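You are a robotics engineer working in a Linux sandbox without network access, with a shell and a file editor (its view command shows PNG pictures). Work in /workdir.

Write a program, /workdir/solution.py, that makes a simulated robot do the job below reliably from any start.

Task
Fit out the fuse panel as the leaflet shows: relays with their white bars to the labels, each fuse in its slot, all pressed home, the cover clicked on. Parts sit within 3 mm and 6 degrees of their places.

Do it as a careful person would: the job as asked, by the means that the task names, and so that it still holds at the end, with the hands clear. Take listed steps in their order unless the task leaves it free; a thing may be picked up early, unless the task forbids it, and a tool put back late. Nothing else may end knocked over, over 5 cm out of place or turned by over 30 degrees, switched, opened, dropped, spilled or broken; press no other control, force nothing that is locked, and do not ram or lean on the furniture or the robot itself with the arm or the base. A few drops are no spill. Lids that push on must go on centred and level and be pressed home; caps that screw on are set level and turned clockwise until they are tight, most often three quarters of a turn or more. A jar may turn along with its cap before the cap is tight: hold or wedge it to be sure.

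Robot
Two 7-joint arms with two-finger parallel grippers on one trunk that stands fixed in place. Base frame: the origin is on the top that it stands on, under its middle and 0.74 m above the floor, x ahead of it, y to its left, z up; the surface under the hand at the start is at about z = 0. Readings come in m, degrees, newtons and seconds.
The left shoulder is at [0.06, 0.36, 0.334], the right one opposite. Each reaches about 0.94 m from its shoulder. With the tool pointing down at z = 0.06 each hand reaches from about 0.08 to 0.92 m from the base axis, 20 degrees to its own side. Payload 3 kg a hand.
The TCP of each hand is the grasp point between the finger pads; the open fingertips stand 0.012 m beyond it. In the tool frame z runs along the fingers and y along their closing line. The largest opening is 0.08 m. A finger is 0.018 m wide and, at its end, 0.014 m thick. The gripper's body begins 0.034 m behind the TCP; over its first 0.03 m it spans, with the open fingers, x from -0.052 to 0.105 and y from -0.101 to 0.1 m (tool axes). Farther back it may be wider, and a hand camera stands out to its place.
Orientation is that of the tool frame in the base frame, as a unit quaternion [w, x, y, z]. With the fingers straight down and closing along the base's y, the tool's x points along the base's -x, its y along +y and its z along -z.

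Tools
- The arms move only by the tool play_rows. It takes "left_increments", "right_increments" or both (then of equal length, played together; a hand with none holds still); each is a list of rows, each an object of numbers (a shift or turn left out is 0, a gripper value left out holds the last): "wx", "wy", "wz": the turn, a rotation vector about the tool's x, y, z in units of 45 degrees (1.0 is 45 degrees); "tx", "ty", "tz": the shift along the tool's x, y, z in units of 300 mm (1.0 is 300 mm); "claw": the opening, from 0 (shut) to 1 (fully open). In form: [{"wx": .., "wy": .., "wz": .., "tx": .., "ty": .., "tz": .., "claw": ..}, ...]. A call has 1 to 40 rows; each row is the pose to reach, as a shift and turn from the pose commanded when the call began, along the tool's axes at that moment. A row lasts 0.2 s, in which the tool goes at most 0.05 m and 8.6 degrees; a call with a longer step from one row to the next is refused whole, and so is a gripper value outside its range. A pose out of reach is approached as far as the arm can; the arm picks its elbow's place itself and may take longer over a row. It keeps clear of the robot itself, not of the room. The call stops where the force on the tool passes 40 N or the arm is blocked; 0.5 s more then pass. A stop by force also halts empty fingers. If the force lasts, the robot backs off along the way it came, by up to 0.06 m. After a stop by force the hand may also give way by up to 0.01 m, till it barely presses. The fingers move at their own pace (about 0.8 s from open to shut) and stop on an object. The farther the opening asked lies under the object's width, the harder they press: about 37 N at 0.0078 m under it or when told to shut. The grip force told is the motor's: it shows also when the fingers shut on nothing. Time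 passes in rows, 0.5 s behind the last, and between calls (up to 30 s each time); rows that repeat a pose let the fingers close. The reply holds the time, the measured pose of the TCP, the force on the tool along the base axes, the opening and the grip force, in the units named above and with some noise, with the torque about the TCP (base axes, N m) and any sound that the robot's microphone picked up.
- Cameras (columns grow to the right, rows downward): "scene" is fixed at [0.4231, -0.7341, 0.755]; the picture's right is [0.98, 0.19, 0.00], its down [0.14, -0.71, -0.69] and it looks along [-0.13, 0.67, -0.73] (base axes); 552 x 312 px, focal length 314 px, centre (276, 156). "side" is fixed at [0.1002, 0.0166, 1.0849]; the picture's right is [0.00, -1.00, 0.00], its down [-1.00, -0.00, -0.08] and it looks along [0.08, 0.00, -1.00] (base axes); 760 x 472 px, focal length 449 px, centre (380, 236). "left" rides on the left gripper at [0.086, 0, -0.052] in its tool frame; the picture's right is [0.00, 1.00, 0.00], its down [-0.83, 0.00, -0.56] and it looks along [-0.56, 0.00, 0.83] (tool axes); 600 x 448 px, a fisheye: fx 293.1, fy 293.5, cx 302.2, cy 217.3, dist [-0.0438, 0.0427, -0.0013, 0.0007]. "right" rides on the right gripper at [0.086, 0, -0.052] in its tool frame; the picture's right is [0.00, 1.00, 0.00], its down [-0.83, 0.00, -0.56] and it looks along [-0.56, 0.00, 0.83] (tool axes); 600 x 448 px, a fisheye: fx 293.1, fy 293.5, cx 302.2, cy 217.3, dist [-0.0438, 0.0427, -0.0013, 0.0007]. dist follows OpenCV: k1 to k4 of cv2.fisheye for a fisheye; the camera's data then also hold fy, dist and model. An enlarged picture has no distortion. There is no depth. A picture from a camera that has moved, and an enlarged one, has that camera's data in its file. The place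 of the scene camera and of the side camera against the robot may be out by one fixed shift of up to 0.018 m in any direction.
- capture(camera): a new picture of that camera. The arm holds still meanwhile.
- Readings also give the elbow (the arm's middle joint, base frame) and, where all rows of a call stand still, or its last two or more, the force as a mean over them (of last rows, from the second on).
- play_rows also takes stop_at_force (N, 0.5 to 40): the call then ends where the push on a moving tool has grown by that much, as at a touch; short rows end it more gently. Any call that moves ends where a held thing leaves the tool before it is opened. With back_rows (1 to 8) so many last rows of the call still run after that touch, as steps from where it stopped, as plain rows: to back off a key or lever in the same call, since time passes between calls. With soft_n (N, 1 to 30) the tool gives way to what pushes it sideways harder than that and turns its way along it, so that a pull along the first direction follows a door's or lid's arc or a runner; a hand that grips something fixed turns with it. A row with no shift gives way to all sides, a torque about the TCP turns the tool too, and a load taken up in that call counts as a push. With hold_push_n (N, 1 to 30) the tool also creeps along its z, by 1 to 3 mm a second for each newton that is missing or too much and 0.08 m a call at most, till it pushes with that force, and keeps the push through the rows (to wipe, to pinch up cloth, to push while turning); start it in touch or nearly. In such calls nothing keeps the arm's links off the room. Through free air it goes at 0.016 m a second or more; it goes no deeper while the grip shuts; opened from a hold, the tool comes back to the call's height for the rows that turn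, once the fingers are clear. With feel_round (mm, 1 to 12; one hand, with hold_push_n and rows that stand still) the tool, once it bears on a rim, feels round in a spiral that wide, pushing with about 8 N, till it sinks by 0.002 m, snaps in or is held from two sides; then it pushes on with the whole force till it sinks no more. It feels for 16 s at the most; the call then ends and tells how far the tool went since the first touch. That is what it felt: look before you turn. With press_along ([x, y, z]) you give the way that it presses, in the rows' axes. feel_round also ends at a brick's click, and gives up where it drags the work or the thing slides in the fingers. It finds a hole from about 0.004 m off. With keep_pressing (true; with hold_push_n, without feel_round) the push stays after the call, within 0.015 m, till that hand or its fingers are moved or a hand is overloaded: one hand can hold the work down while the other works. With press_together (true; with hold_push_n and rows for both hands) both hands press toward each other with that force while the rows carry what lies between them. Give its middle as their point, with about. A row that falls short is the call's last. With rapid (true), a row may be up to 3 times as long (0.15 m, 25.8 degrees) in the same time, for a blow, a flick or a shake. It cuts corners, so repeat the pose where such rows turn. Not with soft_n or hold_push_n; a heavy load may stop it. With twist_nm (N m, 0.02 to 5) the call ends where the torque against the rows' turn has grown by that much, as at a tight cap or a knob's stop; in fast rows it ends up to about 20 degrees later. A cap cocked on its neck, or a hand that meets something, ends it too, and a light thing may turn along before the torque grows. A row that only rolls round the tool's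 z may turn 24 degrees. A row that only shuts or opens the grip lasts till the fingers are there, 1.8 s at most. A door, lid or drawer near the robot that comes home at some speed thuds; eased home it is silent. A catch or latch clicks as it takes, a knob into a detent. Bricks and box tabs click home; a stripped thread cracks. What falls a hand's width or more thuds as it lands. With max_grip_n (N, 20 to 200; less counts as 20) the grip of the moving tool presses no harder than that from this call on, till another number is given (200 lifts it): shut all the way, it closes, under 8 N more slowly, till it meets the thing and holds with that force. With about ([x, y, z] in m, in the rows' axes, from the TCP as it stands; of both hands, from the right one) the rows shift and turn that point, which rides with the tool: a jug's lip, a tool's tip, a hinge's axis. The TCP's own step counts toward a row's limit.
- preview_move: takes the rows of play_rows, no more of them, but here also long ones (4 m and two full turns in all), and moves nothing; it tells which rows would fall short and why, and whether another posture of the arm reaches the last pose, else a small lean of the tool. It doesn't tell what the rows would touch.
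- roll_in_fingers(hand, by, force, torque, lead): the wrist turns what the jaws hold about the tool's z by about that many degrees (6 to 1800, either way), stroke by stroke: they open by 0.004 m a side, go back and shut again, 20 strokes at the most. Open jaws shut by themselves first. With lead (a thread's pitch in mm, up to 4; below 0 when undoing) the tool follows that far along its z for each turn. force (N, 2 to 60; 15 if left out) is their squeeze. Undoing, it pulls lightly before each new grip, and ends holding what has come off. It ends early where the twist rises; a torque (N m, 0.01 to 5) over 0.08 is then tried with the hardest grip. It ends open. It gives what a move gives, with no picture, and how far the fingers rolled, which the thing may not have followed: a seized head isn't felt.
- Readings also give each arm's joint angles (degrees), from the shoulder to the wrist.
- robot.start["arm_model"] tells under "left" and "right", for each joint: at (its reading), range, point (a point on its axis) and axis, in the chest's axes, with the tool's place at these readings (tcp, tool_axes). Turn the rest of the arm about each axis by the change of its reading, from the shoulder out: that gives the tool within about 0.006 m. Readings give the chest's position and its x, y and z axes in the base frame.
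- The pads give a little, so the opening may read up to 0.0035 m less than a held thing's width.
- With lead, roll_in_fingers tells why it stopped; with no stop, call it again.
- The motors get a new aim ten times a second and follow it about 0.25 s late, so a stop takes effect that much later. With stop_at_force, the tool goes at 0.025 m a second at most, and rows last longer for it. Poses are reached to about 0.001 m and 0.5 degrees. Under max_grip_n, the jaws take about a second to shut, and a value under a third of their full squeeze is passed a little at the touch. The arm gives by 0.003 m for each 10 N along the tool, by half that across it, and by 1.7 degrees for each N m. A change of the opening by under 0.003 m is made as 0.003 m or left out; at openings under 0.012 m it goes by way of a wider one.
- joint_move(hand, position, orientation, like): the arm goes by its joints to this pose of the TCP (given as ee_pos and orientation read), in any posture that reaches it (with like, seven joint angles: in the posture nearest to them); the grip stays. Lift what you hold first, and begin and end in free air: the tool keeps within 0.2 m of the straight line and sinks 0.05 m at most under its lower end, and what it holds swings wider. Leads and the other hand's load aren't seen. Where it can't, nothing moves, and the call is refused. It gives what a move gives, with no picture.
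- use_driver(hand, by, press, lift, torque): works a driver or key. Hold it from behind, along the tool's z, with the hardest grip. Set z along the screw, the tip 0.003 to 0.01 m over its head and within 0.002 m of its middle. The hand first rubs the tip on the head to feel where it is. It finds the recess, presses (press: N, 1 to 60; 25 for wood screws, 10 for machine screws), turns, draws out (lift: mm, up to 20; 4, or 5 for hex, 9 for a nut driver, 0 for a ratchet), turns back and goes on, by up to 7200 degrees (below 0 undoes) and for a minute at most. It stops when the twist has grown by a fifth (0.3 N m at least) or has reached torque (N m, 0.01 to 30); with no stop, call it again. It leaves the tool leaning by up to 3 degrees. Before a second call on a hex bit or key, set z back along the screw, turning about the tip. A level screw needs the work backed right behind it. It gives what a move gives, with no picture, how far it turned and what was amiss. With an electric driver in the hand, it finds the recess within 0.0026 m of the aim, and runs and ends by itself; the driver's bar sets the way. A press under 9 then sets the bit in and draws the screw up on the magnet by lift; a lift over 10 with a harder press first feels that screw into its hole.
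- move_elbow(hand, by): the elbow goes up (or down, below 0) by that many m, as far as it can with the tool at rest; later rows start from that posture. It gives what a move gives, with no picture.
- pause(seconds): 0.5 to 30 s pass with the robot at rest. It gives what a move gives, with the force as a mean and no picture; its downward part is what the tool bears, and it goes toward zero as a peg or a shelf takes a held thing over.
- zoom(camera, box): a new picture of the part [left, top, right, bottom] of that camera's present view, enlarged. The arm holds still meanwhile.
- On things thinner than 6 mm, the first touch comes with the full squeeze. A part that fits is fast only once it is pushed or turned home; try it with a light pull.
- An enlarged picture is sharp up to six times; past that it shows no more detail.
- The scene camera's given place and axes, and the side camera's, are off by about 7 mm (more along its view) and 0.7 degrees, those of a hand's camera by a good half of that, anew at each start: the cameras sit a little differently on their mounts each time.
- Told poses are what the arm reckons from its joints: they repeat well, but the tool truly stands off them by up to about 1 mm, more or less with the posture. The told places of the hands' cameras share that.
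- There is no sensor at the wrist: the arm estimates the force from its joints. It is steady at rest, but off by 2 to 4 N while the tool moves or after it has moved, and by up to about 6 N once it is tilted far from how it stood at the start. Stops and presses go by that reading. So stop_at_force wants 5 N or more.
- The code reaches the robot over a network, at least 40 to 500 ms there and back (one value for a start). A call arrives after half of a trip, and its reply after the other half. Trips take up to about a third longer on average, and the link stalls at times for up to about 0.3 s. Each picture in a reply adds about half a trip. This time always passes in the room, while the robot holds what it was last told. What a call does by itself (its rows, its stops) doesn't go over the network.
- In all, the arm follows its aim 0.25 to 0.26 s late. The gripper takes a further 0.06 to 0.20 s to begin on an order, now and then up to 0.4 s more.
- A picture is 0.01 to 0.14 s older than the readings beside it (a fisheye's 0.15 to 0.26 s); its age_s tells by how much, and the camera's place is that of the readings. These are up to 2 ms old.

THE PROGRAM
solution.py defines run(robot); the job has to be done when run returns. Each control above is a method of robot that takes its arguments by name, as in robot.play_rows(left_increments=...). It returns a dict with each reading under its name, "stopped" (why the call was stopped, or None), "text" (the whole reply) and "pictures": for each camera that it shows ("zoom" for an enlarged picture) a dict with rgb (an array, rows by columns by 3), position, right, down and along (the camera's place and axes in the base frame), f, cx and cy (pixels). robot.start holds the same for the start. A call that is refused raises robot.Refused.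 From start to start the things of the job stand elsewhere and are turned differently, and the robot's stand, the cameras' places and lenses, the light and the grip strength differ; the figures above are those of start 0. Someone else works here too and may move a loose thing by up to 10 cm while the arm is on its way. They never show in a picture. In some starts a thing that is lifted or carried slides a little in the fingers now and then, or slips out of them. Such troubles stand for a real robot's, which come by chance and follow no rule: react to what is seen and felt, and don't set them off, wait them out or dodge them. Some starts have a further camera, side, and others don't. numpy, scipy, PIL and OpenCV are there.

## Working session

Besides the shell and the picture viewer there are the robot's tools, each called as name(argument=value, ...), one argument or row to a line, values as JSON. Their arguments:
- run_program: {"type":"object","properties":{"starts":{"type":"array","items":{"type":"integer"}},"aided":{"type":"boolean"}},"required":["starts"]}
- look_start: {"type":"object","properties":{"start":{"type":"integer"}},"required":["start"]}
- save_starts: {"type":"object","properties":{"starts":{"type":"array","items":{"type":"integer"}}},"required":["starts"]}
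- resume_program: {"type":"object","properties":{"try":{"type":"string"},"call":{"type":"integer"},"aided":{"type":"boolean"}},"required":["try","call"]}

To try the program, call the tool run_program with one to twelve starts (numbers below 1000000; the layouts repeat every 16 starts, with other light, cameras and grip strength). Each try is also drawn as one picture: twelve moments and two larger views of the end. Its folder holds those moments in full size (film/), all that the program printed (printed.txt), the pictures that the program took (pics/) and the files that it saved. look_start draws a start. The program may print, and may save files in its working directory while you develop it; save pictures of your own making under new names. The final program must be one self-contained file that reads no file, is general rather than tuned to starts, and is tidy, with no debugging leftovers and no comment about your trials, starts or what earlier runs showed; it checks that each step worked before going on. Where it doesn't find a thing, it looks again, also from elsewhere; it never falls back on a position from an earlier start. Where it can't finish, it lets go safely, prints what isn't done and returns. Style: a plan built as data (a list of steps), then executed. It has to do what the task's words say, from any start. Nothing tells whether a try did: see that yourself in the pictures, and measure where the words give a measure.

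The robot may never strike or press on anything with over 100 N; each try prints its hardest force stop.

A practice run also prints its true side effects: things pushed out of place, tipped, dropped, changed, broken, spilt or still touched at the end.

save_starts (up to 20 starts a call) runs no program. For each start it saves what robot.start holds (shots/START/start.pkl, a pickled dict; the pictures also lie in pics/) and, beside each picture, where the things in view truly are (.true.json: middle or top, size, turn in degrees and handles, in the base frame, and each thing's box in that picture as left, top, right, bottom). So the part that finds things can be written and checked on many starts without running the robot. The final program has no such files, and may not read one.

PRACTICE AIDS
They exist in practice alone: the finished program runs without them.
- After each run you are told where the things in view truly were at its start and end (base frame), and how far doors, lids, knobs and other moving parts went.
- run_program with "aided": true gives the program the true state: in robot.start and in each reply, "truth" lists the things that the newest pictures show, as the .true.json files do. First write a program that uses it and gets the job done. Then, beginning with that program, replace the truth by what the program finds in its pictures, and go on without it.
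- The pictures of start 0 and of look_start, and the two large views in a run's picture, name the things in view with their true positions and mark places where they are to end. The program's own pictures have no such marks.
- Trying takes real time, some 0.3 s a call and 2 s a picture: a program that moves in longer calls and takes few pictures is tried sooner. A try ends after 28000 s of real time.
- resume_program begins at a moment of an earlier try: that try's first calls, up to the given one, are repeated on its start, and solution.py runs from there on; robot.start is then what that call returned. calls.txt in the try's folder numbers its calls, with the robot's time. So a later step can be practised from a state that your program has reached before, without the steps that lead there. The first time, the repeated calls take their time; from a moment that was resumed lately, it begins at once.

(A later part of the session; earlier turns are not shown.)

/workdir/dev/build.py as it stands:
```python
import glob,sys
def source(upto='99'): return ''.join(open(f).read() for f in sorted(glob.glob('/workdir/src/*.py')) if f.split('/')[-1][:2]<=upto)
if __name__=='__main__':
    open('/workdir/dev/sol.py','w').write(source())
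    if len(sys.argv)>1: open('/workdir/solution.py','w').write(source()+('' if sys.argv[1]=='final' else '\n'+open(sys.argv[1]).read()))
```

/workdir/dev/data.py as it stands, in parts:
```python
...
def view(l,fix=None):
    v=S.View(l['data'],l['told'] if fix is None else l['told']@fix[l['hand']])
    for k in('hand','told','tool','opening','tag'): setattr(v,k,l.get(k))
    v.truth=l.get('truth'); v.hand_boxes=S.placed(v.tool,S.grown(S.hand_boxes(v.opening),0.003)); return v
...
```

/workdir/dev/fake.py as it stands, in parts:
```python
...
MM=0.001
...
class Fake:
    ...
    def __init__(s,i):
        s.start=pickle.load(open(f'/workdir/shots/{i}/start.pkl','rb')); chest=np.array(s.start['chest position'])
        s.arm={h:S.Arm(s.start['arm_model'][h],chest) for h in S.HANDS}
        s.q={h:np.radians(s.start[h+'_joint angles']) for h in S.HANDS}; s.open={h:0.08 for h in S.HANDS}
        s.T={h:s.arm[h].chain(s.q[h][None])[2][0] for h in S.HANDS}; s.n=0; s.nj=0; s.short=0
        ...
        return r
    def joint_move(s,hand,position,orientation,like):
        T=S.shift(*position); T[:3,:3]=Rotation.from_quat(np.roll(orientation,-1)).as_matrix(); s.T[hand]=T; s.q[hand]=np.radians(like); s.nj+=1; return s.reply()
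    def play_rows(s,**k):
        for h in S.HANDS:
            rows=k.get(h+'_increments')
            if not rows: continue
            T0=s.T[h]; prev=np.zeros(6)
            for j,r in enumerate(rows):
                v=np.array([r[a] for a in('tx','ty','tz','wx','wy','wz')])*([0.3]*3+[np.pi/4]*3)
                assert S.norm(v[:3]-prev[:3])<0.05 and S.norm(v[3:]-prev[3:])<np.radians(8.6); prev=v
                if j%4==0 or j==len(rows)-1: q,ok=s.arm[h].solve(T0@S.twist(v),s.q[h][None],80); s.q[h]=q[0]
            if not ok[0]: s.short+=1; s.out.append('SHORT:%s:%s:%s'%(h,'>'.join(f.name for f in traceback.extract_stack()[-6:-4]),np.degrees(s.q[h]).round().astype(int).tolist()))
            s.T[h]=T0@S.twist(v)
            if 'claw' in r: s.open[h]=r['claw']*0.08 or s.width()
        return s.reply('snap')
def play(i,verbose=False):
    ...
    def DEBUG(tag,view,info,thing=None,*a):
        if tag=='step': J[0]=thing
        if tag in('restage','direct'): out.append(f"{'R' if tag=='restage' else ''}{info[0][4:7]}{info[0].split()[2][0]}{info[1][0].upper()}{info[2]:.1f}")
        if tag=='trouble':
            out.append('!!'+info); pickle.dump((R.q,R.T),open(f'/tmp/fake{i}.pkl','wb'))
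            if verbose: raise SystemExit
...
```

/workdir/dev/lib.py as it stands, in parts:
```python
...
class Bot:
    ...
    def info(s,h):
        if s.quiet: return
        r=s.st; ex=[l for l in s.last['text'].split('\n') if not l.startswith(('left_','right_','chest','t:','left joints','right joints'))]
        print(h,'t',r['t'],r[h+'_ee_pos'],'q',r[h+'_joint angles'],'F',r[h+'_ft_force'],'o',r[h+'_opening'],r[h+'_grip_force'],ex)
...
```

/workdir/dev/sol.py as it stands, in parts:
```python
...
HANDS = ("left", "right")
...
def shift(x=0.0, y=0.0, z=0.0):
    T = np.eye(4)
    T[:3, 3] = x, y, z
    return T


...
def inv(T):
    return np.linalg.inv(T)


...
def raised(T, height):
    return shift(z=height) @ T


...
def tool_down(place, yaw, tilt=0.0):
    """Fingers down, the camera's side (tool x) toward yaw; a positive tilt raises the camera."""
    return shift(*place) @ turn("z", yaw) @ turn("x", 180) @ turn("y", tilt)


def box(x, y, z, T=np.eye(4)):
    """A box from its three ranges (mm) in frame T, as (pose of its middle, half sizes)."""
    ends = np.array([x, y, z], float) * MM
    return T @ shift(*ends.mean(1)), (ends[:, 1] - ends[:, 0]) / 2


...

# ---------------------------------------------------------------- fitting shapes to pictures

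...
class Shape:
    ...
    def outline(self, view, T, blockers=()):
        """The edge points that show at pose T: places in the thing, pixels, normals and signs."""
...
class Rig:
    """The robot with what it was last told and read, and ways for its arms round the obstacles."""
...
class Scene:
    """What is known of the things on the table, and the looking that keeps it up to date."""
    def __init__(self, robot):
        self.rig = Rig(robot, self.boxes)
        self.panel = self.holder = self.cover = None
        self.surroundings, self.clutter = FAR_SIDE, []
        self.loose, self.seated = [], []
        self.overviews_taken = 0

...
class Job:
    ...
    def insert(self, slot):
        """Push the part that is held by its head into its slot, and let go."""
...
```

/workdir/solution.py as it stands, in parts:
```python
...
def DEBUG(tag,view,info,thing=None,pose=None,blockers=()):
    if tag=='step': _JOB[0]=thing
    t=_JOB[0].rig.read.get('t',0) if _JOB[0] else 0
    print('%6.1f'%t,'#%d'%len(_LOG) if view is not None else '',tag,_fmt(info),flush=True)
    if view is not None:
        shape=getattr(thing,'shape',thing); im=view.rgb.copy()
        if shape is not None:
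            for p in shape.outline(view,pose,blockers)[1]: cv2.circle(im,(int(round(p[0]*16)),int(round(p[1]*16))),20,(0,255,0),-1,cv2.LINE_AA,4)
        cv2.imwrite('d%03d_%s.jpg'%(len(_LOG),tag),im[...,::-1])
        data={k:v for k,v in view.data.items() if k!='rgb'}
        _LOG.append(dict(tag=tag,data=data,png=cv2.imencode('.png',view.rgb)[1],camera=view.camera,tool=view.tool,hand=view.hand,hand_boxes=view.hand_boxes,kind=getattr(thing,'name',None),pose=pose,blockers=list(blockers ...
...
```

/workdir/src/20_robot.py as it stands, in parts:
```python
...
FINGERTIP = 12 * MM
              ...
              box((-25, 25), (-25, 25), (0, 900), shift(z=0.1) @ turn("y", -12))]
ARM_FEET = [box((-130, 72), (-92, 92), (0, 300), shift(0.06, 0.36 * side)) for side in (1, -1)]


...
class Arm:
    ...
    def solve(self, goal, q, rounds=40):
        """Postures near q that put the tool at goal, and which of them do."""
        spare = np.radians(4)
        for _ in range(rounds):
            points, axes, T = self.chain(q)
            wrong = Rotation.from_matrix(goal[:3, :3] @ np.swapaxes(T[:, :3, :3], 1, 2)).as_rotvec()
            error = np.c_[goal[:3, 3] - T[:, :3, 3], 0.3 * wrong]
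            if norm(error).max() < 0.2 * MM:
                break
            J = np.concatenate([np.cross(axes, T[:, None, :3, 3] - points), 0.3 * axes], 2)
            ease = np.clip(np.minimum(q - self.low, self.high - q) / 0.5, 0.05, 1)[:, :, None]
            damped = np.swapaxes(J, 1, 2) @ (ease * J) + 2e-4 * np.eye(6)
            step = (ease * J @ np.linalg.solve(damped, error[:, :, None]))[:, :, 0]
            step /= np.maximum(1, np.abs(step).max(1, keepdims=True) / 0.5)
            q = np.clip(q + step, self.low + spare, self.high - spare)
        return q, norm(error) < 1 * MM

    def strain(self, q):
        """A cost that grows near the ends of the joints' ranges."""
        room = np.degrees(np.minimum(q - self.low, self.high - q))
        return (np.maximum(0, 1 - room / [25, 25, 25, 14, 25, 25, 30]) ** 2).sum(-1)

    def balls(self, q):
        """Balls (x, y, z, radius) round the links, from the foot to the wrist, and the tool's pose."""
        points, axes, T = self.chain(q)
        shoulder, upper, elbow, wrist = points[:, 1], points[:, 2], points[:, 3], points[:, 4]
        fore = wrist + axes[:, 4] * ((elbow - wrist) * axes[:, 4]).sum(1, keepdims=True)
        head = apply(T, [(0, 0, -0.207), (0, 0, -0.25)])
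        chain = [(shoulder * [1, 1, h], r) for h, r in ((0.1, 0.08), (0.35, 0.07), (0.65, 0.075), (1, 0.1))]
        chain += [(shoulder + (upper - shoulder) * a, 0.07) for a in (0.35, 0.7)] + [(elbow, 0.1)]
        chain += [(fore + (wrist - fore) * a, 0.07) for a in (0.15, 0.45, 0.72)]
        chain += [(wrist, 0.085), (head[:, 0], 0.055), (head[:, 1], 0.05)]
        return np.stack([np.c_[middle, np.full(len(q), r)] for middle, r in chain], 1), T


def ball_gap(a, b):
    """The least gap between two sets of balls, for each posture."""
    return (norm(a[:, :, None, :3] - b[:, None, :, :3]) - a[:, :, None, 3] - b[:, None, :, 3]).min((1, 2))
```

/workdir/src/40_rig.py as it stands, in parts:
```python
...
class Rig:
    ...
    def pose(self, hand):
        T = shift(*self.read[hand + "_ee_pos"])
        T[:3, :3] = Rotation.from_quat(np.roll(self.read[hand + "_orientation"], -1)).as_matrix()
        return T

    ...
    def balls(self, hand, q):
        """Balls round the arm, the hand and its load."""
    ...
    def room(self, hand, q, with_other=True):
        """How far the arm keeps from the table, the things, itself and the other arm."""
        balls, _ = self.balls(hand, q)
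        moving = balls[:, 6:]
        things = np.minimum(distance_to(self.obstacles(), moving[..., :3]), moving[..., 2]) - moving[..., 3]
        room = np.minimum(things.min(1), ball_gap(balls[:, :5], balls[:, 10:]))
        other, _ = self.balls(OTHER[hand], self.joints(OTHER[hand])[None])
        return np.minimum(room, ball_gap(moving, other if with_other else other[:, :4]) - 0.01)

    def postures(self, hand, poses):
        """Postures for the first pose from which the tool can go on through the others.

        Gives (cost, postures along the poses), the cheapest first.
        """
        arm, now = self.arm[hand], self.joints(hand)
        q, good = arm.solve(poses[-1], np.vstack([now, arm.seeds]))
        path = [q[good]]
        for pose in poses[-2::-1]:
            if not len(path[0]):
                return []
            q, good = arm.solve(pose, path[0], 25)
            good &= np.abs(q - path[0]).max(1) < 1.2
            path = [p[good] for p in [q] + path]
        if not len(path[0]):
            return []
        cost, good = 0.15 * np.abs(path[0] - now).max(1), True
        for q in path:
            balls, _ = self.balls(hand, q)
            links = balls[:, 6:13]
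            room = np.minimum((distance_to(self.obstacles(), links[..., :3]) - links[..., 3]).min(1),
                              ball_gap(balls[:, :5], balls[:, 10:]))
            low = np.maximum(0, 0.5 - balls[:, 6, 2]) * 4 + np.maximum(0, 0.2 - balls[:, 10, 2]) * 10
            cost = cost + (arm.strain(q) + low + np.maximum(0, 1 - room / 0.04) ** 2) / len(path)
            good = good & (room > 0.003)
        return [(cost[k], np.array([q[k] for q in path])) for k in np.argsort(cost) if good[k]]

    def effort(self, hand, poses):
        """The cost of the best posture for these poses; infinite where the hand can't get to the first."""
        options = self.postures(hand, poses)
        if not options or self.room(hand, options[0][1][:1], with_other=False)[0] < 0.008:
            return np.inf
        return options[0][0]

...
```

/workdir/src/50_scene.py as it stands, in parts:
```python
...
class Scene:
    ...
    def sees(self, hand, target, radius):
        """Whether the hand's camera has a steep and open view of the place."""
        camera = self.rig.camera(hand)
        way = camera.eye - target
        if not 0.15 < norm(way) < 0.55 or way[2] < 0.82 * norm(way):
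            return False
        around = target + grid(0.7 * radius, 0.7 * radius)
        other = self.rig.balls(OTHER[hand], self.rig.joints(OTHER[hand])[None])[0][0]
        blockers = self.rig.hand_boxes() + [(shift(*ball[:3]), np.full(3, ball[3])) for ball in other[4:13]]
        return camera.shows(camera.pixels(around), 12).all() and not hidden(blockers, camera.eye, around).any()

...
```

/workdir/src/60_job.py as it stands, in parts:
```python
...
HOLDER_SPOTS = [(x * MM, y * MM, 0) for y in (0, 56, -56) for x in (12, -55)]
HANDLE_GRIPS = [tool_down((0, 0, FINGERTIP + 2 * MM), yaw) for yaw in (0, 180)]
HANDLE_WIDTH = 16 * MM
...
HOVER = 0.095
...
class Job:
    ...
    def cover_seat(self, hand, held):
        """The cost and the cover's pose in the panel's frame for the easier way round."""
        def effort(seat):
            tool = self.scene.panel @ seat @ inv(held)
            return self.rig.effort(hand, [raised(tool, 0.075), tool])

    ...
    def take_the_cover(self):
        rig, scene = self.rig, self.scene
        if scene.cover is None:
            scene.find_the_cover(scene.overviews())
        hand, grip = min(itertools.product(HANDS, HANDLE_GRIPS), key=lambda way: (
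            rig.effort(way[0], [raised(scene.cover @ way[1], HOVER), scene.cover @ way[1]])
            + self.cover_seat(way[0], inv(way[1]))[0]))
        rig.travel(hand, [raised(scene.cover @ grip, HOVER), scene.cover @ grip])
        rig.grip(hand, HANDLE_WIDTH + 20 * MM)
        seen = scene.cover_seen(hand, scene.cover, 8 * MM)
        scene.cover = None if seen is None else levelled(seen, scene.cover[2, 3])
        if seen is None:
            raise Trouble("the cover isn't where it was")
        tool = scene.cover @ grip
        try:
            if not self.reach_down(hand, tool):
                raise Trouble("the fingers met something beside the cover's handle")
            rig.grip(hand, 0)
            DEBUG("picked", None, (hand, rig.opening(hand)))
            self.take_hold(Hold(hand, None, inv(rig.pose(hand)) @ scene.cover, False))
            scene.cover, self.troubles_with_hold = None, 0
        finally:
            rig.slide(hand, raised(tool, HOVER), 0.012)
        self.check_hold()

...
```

View /workdir/v/a.png

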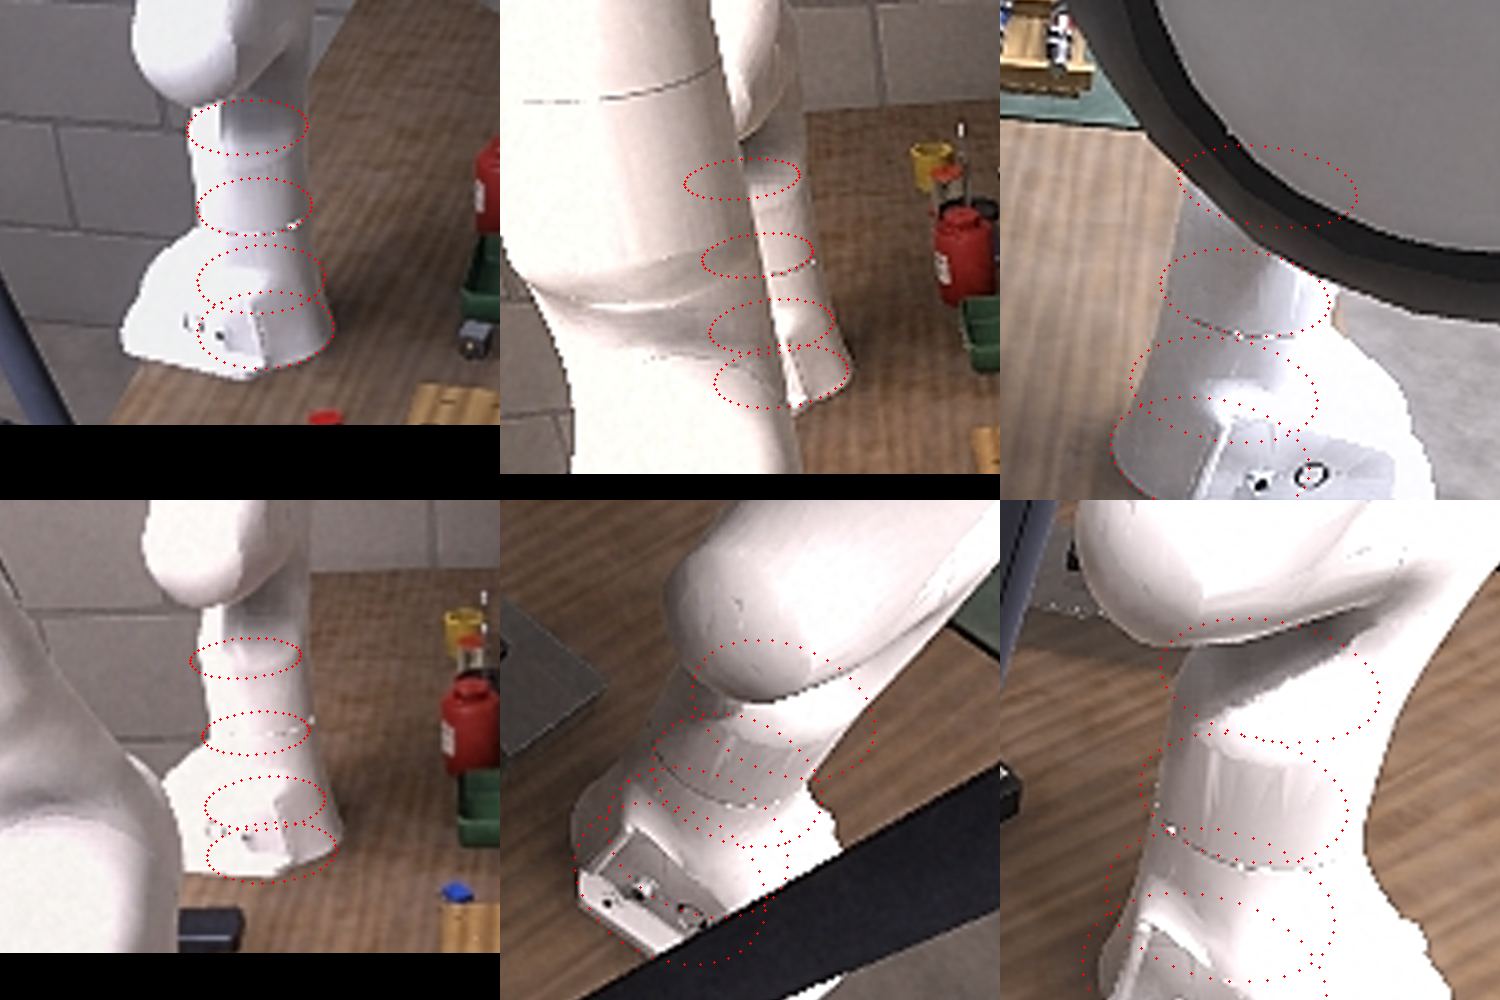

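```bash
cd /workdir && python3 - <<'E'
def sub(f,a,b):
    s=open(f).read(); assert a in s,(f,a); open(f,'w').write(s.replace(a,b))
f='src/20_robot.py'
sub(f,'''ARM_FEET = [box((-130, 72), (-92, 92), (0, 300), shift(0.06, 0.36 * side)) for side in (1, -1)]
''','''ARM_FEET = [box((back, front), (-wide, wide), (0, high), shift(0.06, 0.36 * side)) for side in (1, -1)
            for back, front, wide, high in ((-150, 25, 94, 75), (0, 54, 62, 60), (0, 72, 36, 50),
                                            (-100, 28, 62, 280), (0, 48, 48, 280), (0, 62, 30, 280))]
BASE, UPPER_ARM, ELBOW, WRIST = 4, 6, 6, 10
''')
sub(f,"BASE, UPPER_ARM, ELBOW, WRIST = 4, 6, 6, 10","UPPER_ARM, ELBOW, WRIST, PALM = 4, 6, 10, 13")
sub(f,'''        chain = [(shoulder * [1, 1, h], r) for h, r in ((0.1, 0.08), (0.35, 0.07), (0.65, 0.075), (1, 0.1))]
''','''        chain = [(shoulder * [1, 1, h], 0.057) for h in (0.4, 0.7)]
        chain += [(shoulder + axes[:, 1] * side * 0.06, 0.07) for side in (1, -1)]
''')
sub(f,'"""Balls (x, y, z, radius) round the links, from the foot to the wrist, and the tool\'s pose."""','"""Balls (x, y, z, radius) round the links from the foot on, and the tool\'s pose."""')
sub(f,"spare = np.radians(4)","spare = np.radians(2)")
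sub(f,"return (np.maximum(0, 1 - room / [25, 25, 25, 14, 25, 25, 30]) ** 2).sum(-1)","return (np.maximum(0, 1 - room / [25, 25, 25, 14, 25, 25, 30]) ** 2 + np.maximum(0, 2 - room / 3.5)).sum(-1)")
f='src/40_rig.py'
sub(f,'''        moving = balls[:, 6:]
''','''        moving = balls[:, ELBOW:]
''')
sub(f,'''        room = np.minimum(things.min(1), ball_gap(balls[:, :5], balls[:, 10:]))
''','''        room = np.minimum(things.min(1), ball_gap(balls[:, :UPPER_ARM + 1], balls[:, WRIST:]) + 0.01)
''')
sub(f,'''        return np.minimum(room, ball_gap(moving, other if with_other else other[:, :4]) - 0.01)''','''        room = np.minimum(room, ball_gap(moving, other[:, :UPPER_ARM]))
        return np.minimum(room, ball_gap(moving, other[:, UPPER_ARM:]) - 0.01) if with_other else room''')
sub(f,'''            links = balls[:, 6:13]
''','''            links = balls[:, ELBOW:PALM]
''')
sub(f,"ball_gap(balls[:, :5], balls[:, 10:]))\n            low = np.maximum(0, 0.5 - balls[:, 6, 2]) * 4 + np.maximum(0, 0.2 - balls[:, 10, 2]) * 10","ball_gap(balls[:, :UPPER_ARM + 1], balls[:, WRIST:]))\n            low = np.maximum(0, 0.5 - balls[:, ELBOW, 2]) * 4 + np.maximum(0, 0.2 - balls[:, WRIST, 2]) * 10")
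sub(f,"[0] < 0.008:","[0] < 0.005:")
sub('src/50_scene.py',"other[4:13]","other[UPPER_ARM:PALM]")
sub('src/60_job.py',"HANDLE_GRIPS = [tool_down((0, 0, FINGERTIP + 2 * MM), yaw) for yaw in (0, 180)]",
"""HANDLE_GRIPS = [(cost, tool_down((0, 0, height * MM), yaw, tilt)) for yaw in (0, 180)
                for cost, tilt, height in ((0, 15, 15.5), (0.15, 0, 14), (0.3, 30, 16.5), (0.5, -15, 15.5))]""")
sub('src/60_job.py','''        hand, grip = min(itertools.product(HANDS, HANDLE_GRIPS), key=lambda way: (
            rig.effort(way[0], [raised(scene.cover @ way[1], HOVER), scene.cover @ way[1]])
            + self.cover_seat(way[0], inv(way[1]))[0]))
''','''        ways = [(cost + rig.effort(hand, [raised(scene.cover @ grip, HOVER), scene.cover @ grip])
                 + self.cover_seat(hand, inv(grip))[0], hand, grip) for hand in HANDS for cost, grip in HANDLE_GRIPS]
        cost, hand, grip = min(ways, key=lambda way: way[0])
        DEBUG("direct", None, ("the cov er", hand, cost, np.degrees(np.arcsin(grip[2, 0]))))
''')
sub('dev/fake.py',"{info[2]:.1f}\")","{info[2]:.1f}\"+(f'@{info[3]:.0f}' if 'cov' in info[0] else ''))")
E
python3 dev/build.py; export OMP_NUM_THREADS=1 OPENBLAS_NUM_THREADS=1 && (timeout 560 python3 dev/fake.py "[3,0,1,2,4,6,7,8]" > /tmp/f1.txt 2>&1 & timeout 560 python3 dev/fake.py "[5,9,10,11,12,13,14,15]" > /tmp/f2.txt 2>&1; wait); cat /tmp/f1.txt /tmp/f2.txt | cut -c1-700
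```

```text
3 grerR0.5 grerR0.6 brorR0.5 blufR0.4 grefR0.6 yelfR0.3 redfR0.4 orafR0.4 yelfR0.4 blufR0.8 RgrefL0.2 grefR0.8 coveR0.9@30 | calls 357 jm 110 short 0 13s
0 grerL0.6 grerR0.9 brorR0.4 blufL0.2 grefL0.6 yelfL0.3 RredfR0.2 redfR0.7 orafR0.3 RyelfL0.5 yelfL0.6 blufL0.6 grefR0.9 coveL0.3@15 | calls 355 jm 99 short 0 11s
1 RblufL1.0 grerR0.5 RgrerR2.2 grerR0.4 RbrorL1.5 brorR0.5 blufR0.4 grefL0.3 RyelfR1.8 yelfR0.5 redfL0.4 RorafR1.1 orafR0.5 RyelfR0.3 yelfR0.6 blufR0.4 grefR0.5 coveL0.4@0 | calls 410 jm 118 short 0 20s
2 grerR0.5 grerR2.4 SHORT:right:fetch>pick:[162, -13, -85, 172, 122, -16, -141] brorR0.7 blufR0.3 grefL0.7 RyelfL1.2 SHORT:left:fetch>move_to_holder:[-82, 0, 126, 156, 0, 24, 117] yelfL0.8 redfR0.6 RorafL2.7 orafR0.9 RyelfR0.2 yelfR0.6 blufR0.5 RgrefL0.2 grefR0.5 coveR0.4@15 | calls 388 jm 114 short 2 17s
4 grerR0.4 grerL1.2 brorR0.4 blufR0.3 grefL0.5 yelfL1.0 RredfL0.8 redfR0.8 orafR0.4 yelfR2.0 SHORT:right:fit>fetch:[-45, 42, 102, 172, -90, 39, 73] blufR0.5 RgrefR0.8 grefR0.4 coveR0.3@15 | calls 355 jm 99 short 1 15s
6 grerR0.4 RgrerR0.7 grerR0.5 RbrorL0.7 brorR0.7 blufR0.4 RgrefR0.7 grefR0.4 yelfR0.7 RredfR0.3 redfR0.6 orafR0.4 RyelfL0.6 yelfR0.8 RblufL1.0 blufR0.9 RgrefL1.1 grefR1.0 coveR0.8@30 | calls 441 jm 140 short 0 19s
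7 RgrerR0.7 grerR0.4 RgrerL0.6 grerR0.5 RbrorR0.8 brorR0.4 RblufR0.2 blufR0.5 grefL0.7 yelfR0.6 redfR1.0 orafR0.6 RyelfR0.7 yelfR0.4 RblufL0.9 blufR0.8 RgrefR0.5 grefR0.6 coveR0.6@30 | calls 427 jm 126 short 0 18s
8 RgrefR2.0 grerR0.6 grerR1.0 brorR0.6 blufL0.4 grefR0.8 yelfR0.4 RredfL0.7 redfR1.0 RorafR0.6 orafR0.3 RyelfL0.9 yelfR0.9 RblufR1.5 blufR0.4 RgrefR0.7 grefR0.3 coveL0.5@0 | calls 409 jm 117 short 0 19s
5 grerL0.7 RgrerL0.6 grerR0.5 brorR1.1 RblufL0.8 blufL0.5 grefL0.4 yelfL0.4 RredfR1.0 redfR0.5 RorafR0.3 orafR0.6 yelfR0.2 RblufR0.8 blufR0.4 RgrefR0.7 grefR0.4 coveL0.6@0 | calls 404 jm 112 short 0 22s
9 grerR0.5 grerL1.1 brorR0.8 blufR0.3 RgrefR0.7 grefR0.6 yelfR0.5 redfR0.2 orafR0.5 yelfR0.5 RblufR0.9 blufR0.4 RgrefL0.3 grefR0.5 coveR0.5@15 | calls 381 jm 116 short 0 18s
10 grerR1.2 RgrerL1.4 grerR0.5 RbrorL0.7 brorR0.5 blufR1.1 grefR0.8 yelfR0.2 redfR0.2 orafR0.6 RyelfL0.6 yelfR0.7 blufL2.5 SHORT:right:fit>insert:[-162, -10, 157, 167, -140, -6, 44] SHORT:right:fit>insert:[-162, -10, 157, 167, -140, -6, 44] SHORT:right:let>let_go:[-162, -10, 157, 167, -140, -6, 44] RgrefR0.3 grefL3.0 SHORT:right:fit>insert:[162, -8, -138, 172, 120, -5, -5] SHORT:right:fit>insert:[162, -8, -138, 172, 120, -5, -5] SHORT:right:let>let_go:[162, -8, -138, 172, 120, -5, -5] coveR1.8@15 | calls 422 jm 148 short 6 17s
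11 grerR0.5 grerR0.6 brorR0.8 RblufL0.9 blufR0.3 grefR0.8 yelfR0.3 redfR0.8 orafR0.3 yelfR0.4 RblufL0.7 blufR1.0 RgrefR0.7 grefR0.7 coveR0.8@30 | calls 381 jm 116 short 0 13s
12 grerR0.5 grerR0.7 RbrorR0.2 brorL1.6 blufR0.7 RgrefL2.3 grefR0.7 RyelfL0.7 yelfR1.1 redfR0.6 orafR1.0 RyelfL3.8 yelfL1.1 blufL1.2 grefL1.5 coveR3.6@30 | calls 384 jm 110 short 0 16s
13 grerL0.8 RgrerL0.7 grerR0.5 brorR0.9 blufR0.3 grefL1.7 RyelfR0.8 yelfR0.4 RredfR1.5 redfR0.4 orafR0.2 RyelfR1.2 yelfR0.4 RblufR0.2 blufR0.3 RgrefL1.0 grefR0.6 coveR0.6@30 | calls 419 jm 127 short 0 18s
14 grerR0.6 RgrerL0.7 grerR0.4 brorR0.4 RblufL0.5 blufL0.2 grefL0.3 yelfR0.6 redfR0.5 RorafL0.2 orafR0.4 yelfR0.6 RblufR0.4 blufR0.3 RgrefL0.1 grefR0.5 coveR0.3@15 | calls 402 jm 119 short 0 18s
15 RgrefR2.5 grerR0.4 grerR0.5 RbrorL0.6 brorR0.4 RblufL0.4 blufR0.5 grefR0.6 yelfR0.4 RredfR3.3 redfR0.3 orafR0.3 RyelfL0.7 yelfR0.6 RblufL0.1 blufR0.4 grefR0.8 coveR1.2@30 | calls 415 jm 123 short 0 24s
```

```bash
cd /workdir && df -h . | tail -1; du -sh runs; rm -f runs/012_start5/d[1-6]??_*.jpg; cat > dev/dbg.py <<'E'
import pickle as _pickle, time as _time, traceback as _tb, re as _re
_LOG=[]; _JOB=[None]; _T0=_time.time(); _OUT=open('log.txt','w'); _CALLS=[]; _SNAP=[]; _LIMIT=3300
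class _Late(BaseException): pass
def _fmt(x):
    if isinstance(x,np.ndarray):
        if x.shape==(6,): return '['+' '.join('%.2f'%v for v in x*np.repeat([1000,57.3],3))+']'
        if x.ndim==1: return '['+' '.join('%.2f'%v for v in (x*1000 if np.abs(x).max()<0.03 else x))+']'
    if isinstance(x,(tuple,list)): return '('+', '.join(_fmt(v) for v in x)+')'
    if isinstance(x,(float,np.floating)): return '%.4g'%x
    return str(x)
def DEBUG(tag,view,info,thing=None,pose=None,blockers=()):
    if tag=='step': _JOB[0]=thing
    J=_JOB[0]; t=J.rig.read.get('t',0) if J else 0
    _OUT.write('%6.1f c%d %s%s %s\n'%(t,len(_CALLS),'#%d '%len(_LOG) if view is not None else '',tag,_fmt(info))); _OUT.flush()
    if tag in('trouble','step'):
        sc=J.scene; P=lambda ps:[(p.kind.name,p.colour,p.pose,dict(p.setbacks),p.home) for p in ps]
        _SNAP.append(dict(info=info,call=len(_CALLS),read={k:v for k,v in J.rig.read.items() if k!='pictures'},aim=dict(J.rig.aim),fix=dict(J.rig.camera_fix),panel=sc.panel,holder=sc.holder,cover=sc.cover,
            surroundings=sc.surroundings,clutter=sc.clutter,loose=P(sc.loose),seated=P(sc.seated),hold=J.hold and (J.hold.hand,J.hold.part and P([J.hold.part])[0],J.hold.pose,J.hold.by_head)))
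    if view is not None:
        shape=getattr(thing,'shape',thing); im=view.rgb.copy()
        if shape is not None:
            for p in shape.outline(view,pose,blockers)[1]: cv2.circle(im,(int(round(p[0]*16)),int(round(p[1]*16))),20,(0,255,0),-1,cv2.LINE_AA,4)
        cv2.imwrite('d%03d_%s.jpg'%(len(_LOG),tag),im[...,::-1],[cv2.IMWRITE_JPEG_QUALITY,80])
        data={k:v for k,v in view.data.items() if k!='rgb'}
        _LOG.append(dict(tag=tag,data=data,png=cv2.imencode('.jpg',view.rgb,[cv2.IMWRITE_JPEG_QUALITY,97,cv2.IMWRITE_JPEG_SAMPLING_FACTOR,cv2.IMWRITE_JPEG_SAMPLING_FACTOR_444])[1],camera=view.camera,tool=view.tool,hand=view.hand,hand_boxes=view.hand_boxes,kind=getattr(thing,'name',None),pose=pose,blockers=list(blockers),info=_fmt(info)))
_call=Rig.call
def _logged(self,name,**a):
    if _time.time()-_T0>_LIMIT: raise _Late
    try: r=_call(self,name,**a)
    except Trouble as e: DEBUG('refused',None,str(e)[:300]); raise
    _CALLS.append((name,{k:v for k,v in a.items() if not k.endswith('increments')},r['text']))
    for line in r['text'].split('\n'):
        if line.startswith('heard') or 'short' in line or line.startswith('stopped') and 'as was asked' not in line: DEBUG('  '+name,None,line[:220])
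    if name=='joint_move':
        d=np.abs(np.array(r[a['hand']+'_joint angles'])-a['like']).max()
        if d>12: DEBUG('  posture',None,(a['hand'],np.round(a['like']).tolist(),r[a['hand']+'_joint angles']))
    return r
Rig.call=_logged
_ov=Scene.overviews
def _overviews(self):
    vs=_ov(self)
    for v in vs: DEBUG('overview',v,v.hand)
    return vs
Scene.overviews=_overviews
_run=run
def run(robot):
    try: _run(robot)
    except _Late: print('LATE')
    except Exception: _tb.print_exc(file=__import__('sys').stdout)
    finally:
        _pickle.dump(_LOG,open('log.pkl','wb')); _pickle.dump((_CALLS,_SNAP),open('calls.pkl','wb')); print('real',round(_time.time()-_T0))
E
python3 dev/build.py dev/dbg.py; python3 -c "
import cv2; print(cv2.__version__, cv2.IMWRITE_JPEG_SAMPLING_FACTOR_444)"; (cd /tmp && python3 -c "import sys; sys.path.insert(0,'/workdir'); import solution")
```

```text
/dev/vda        252G  2.9G   79G   4% /
1.4G	runs
4.12.0 1118481
```

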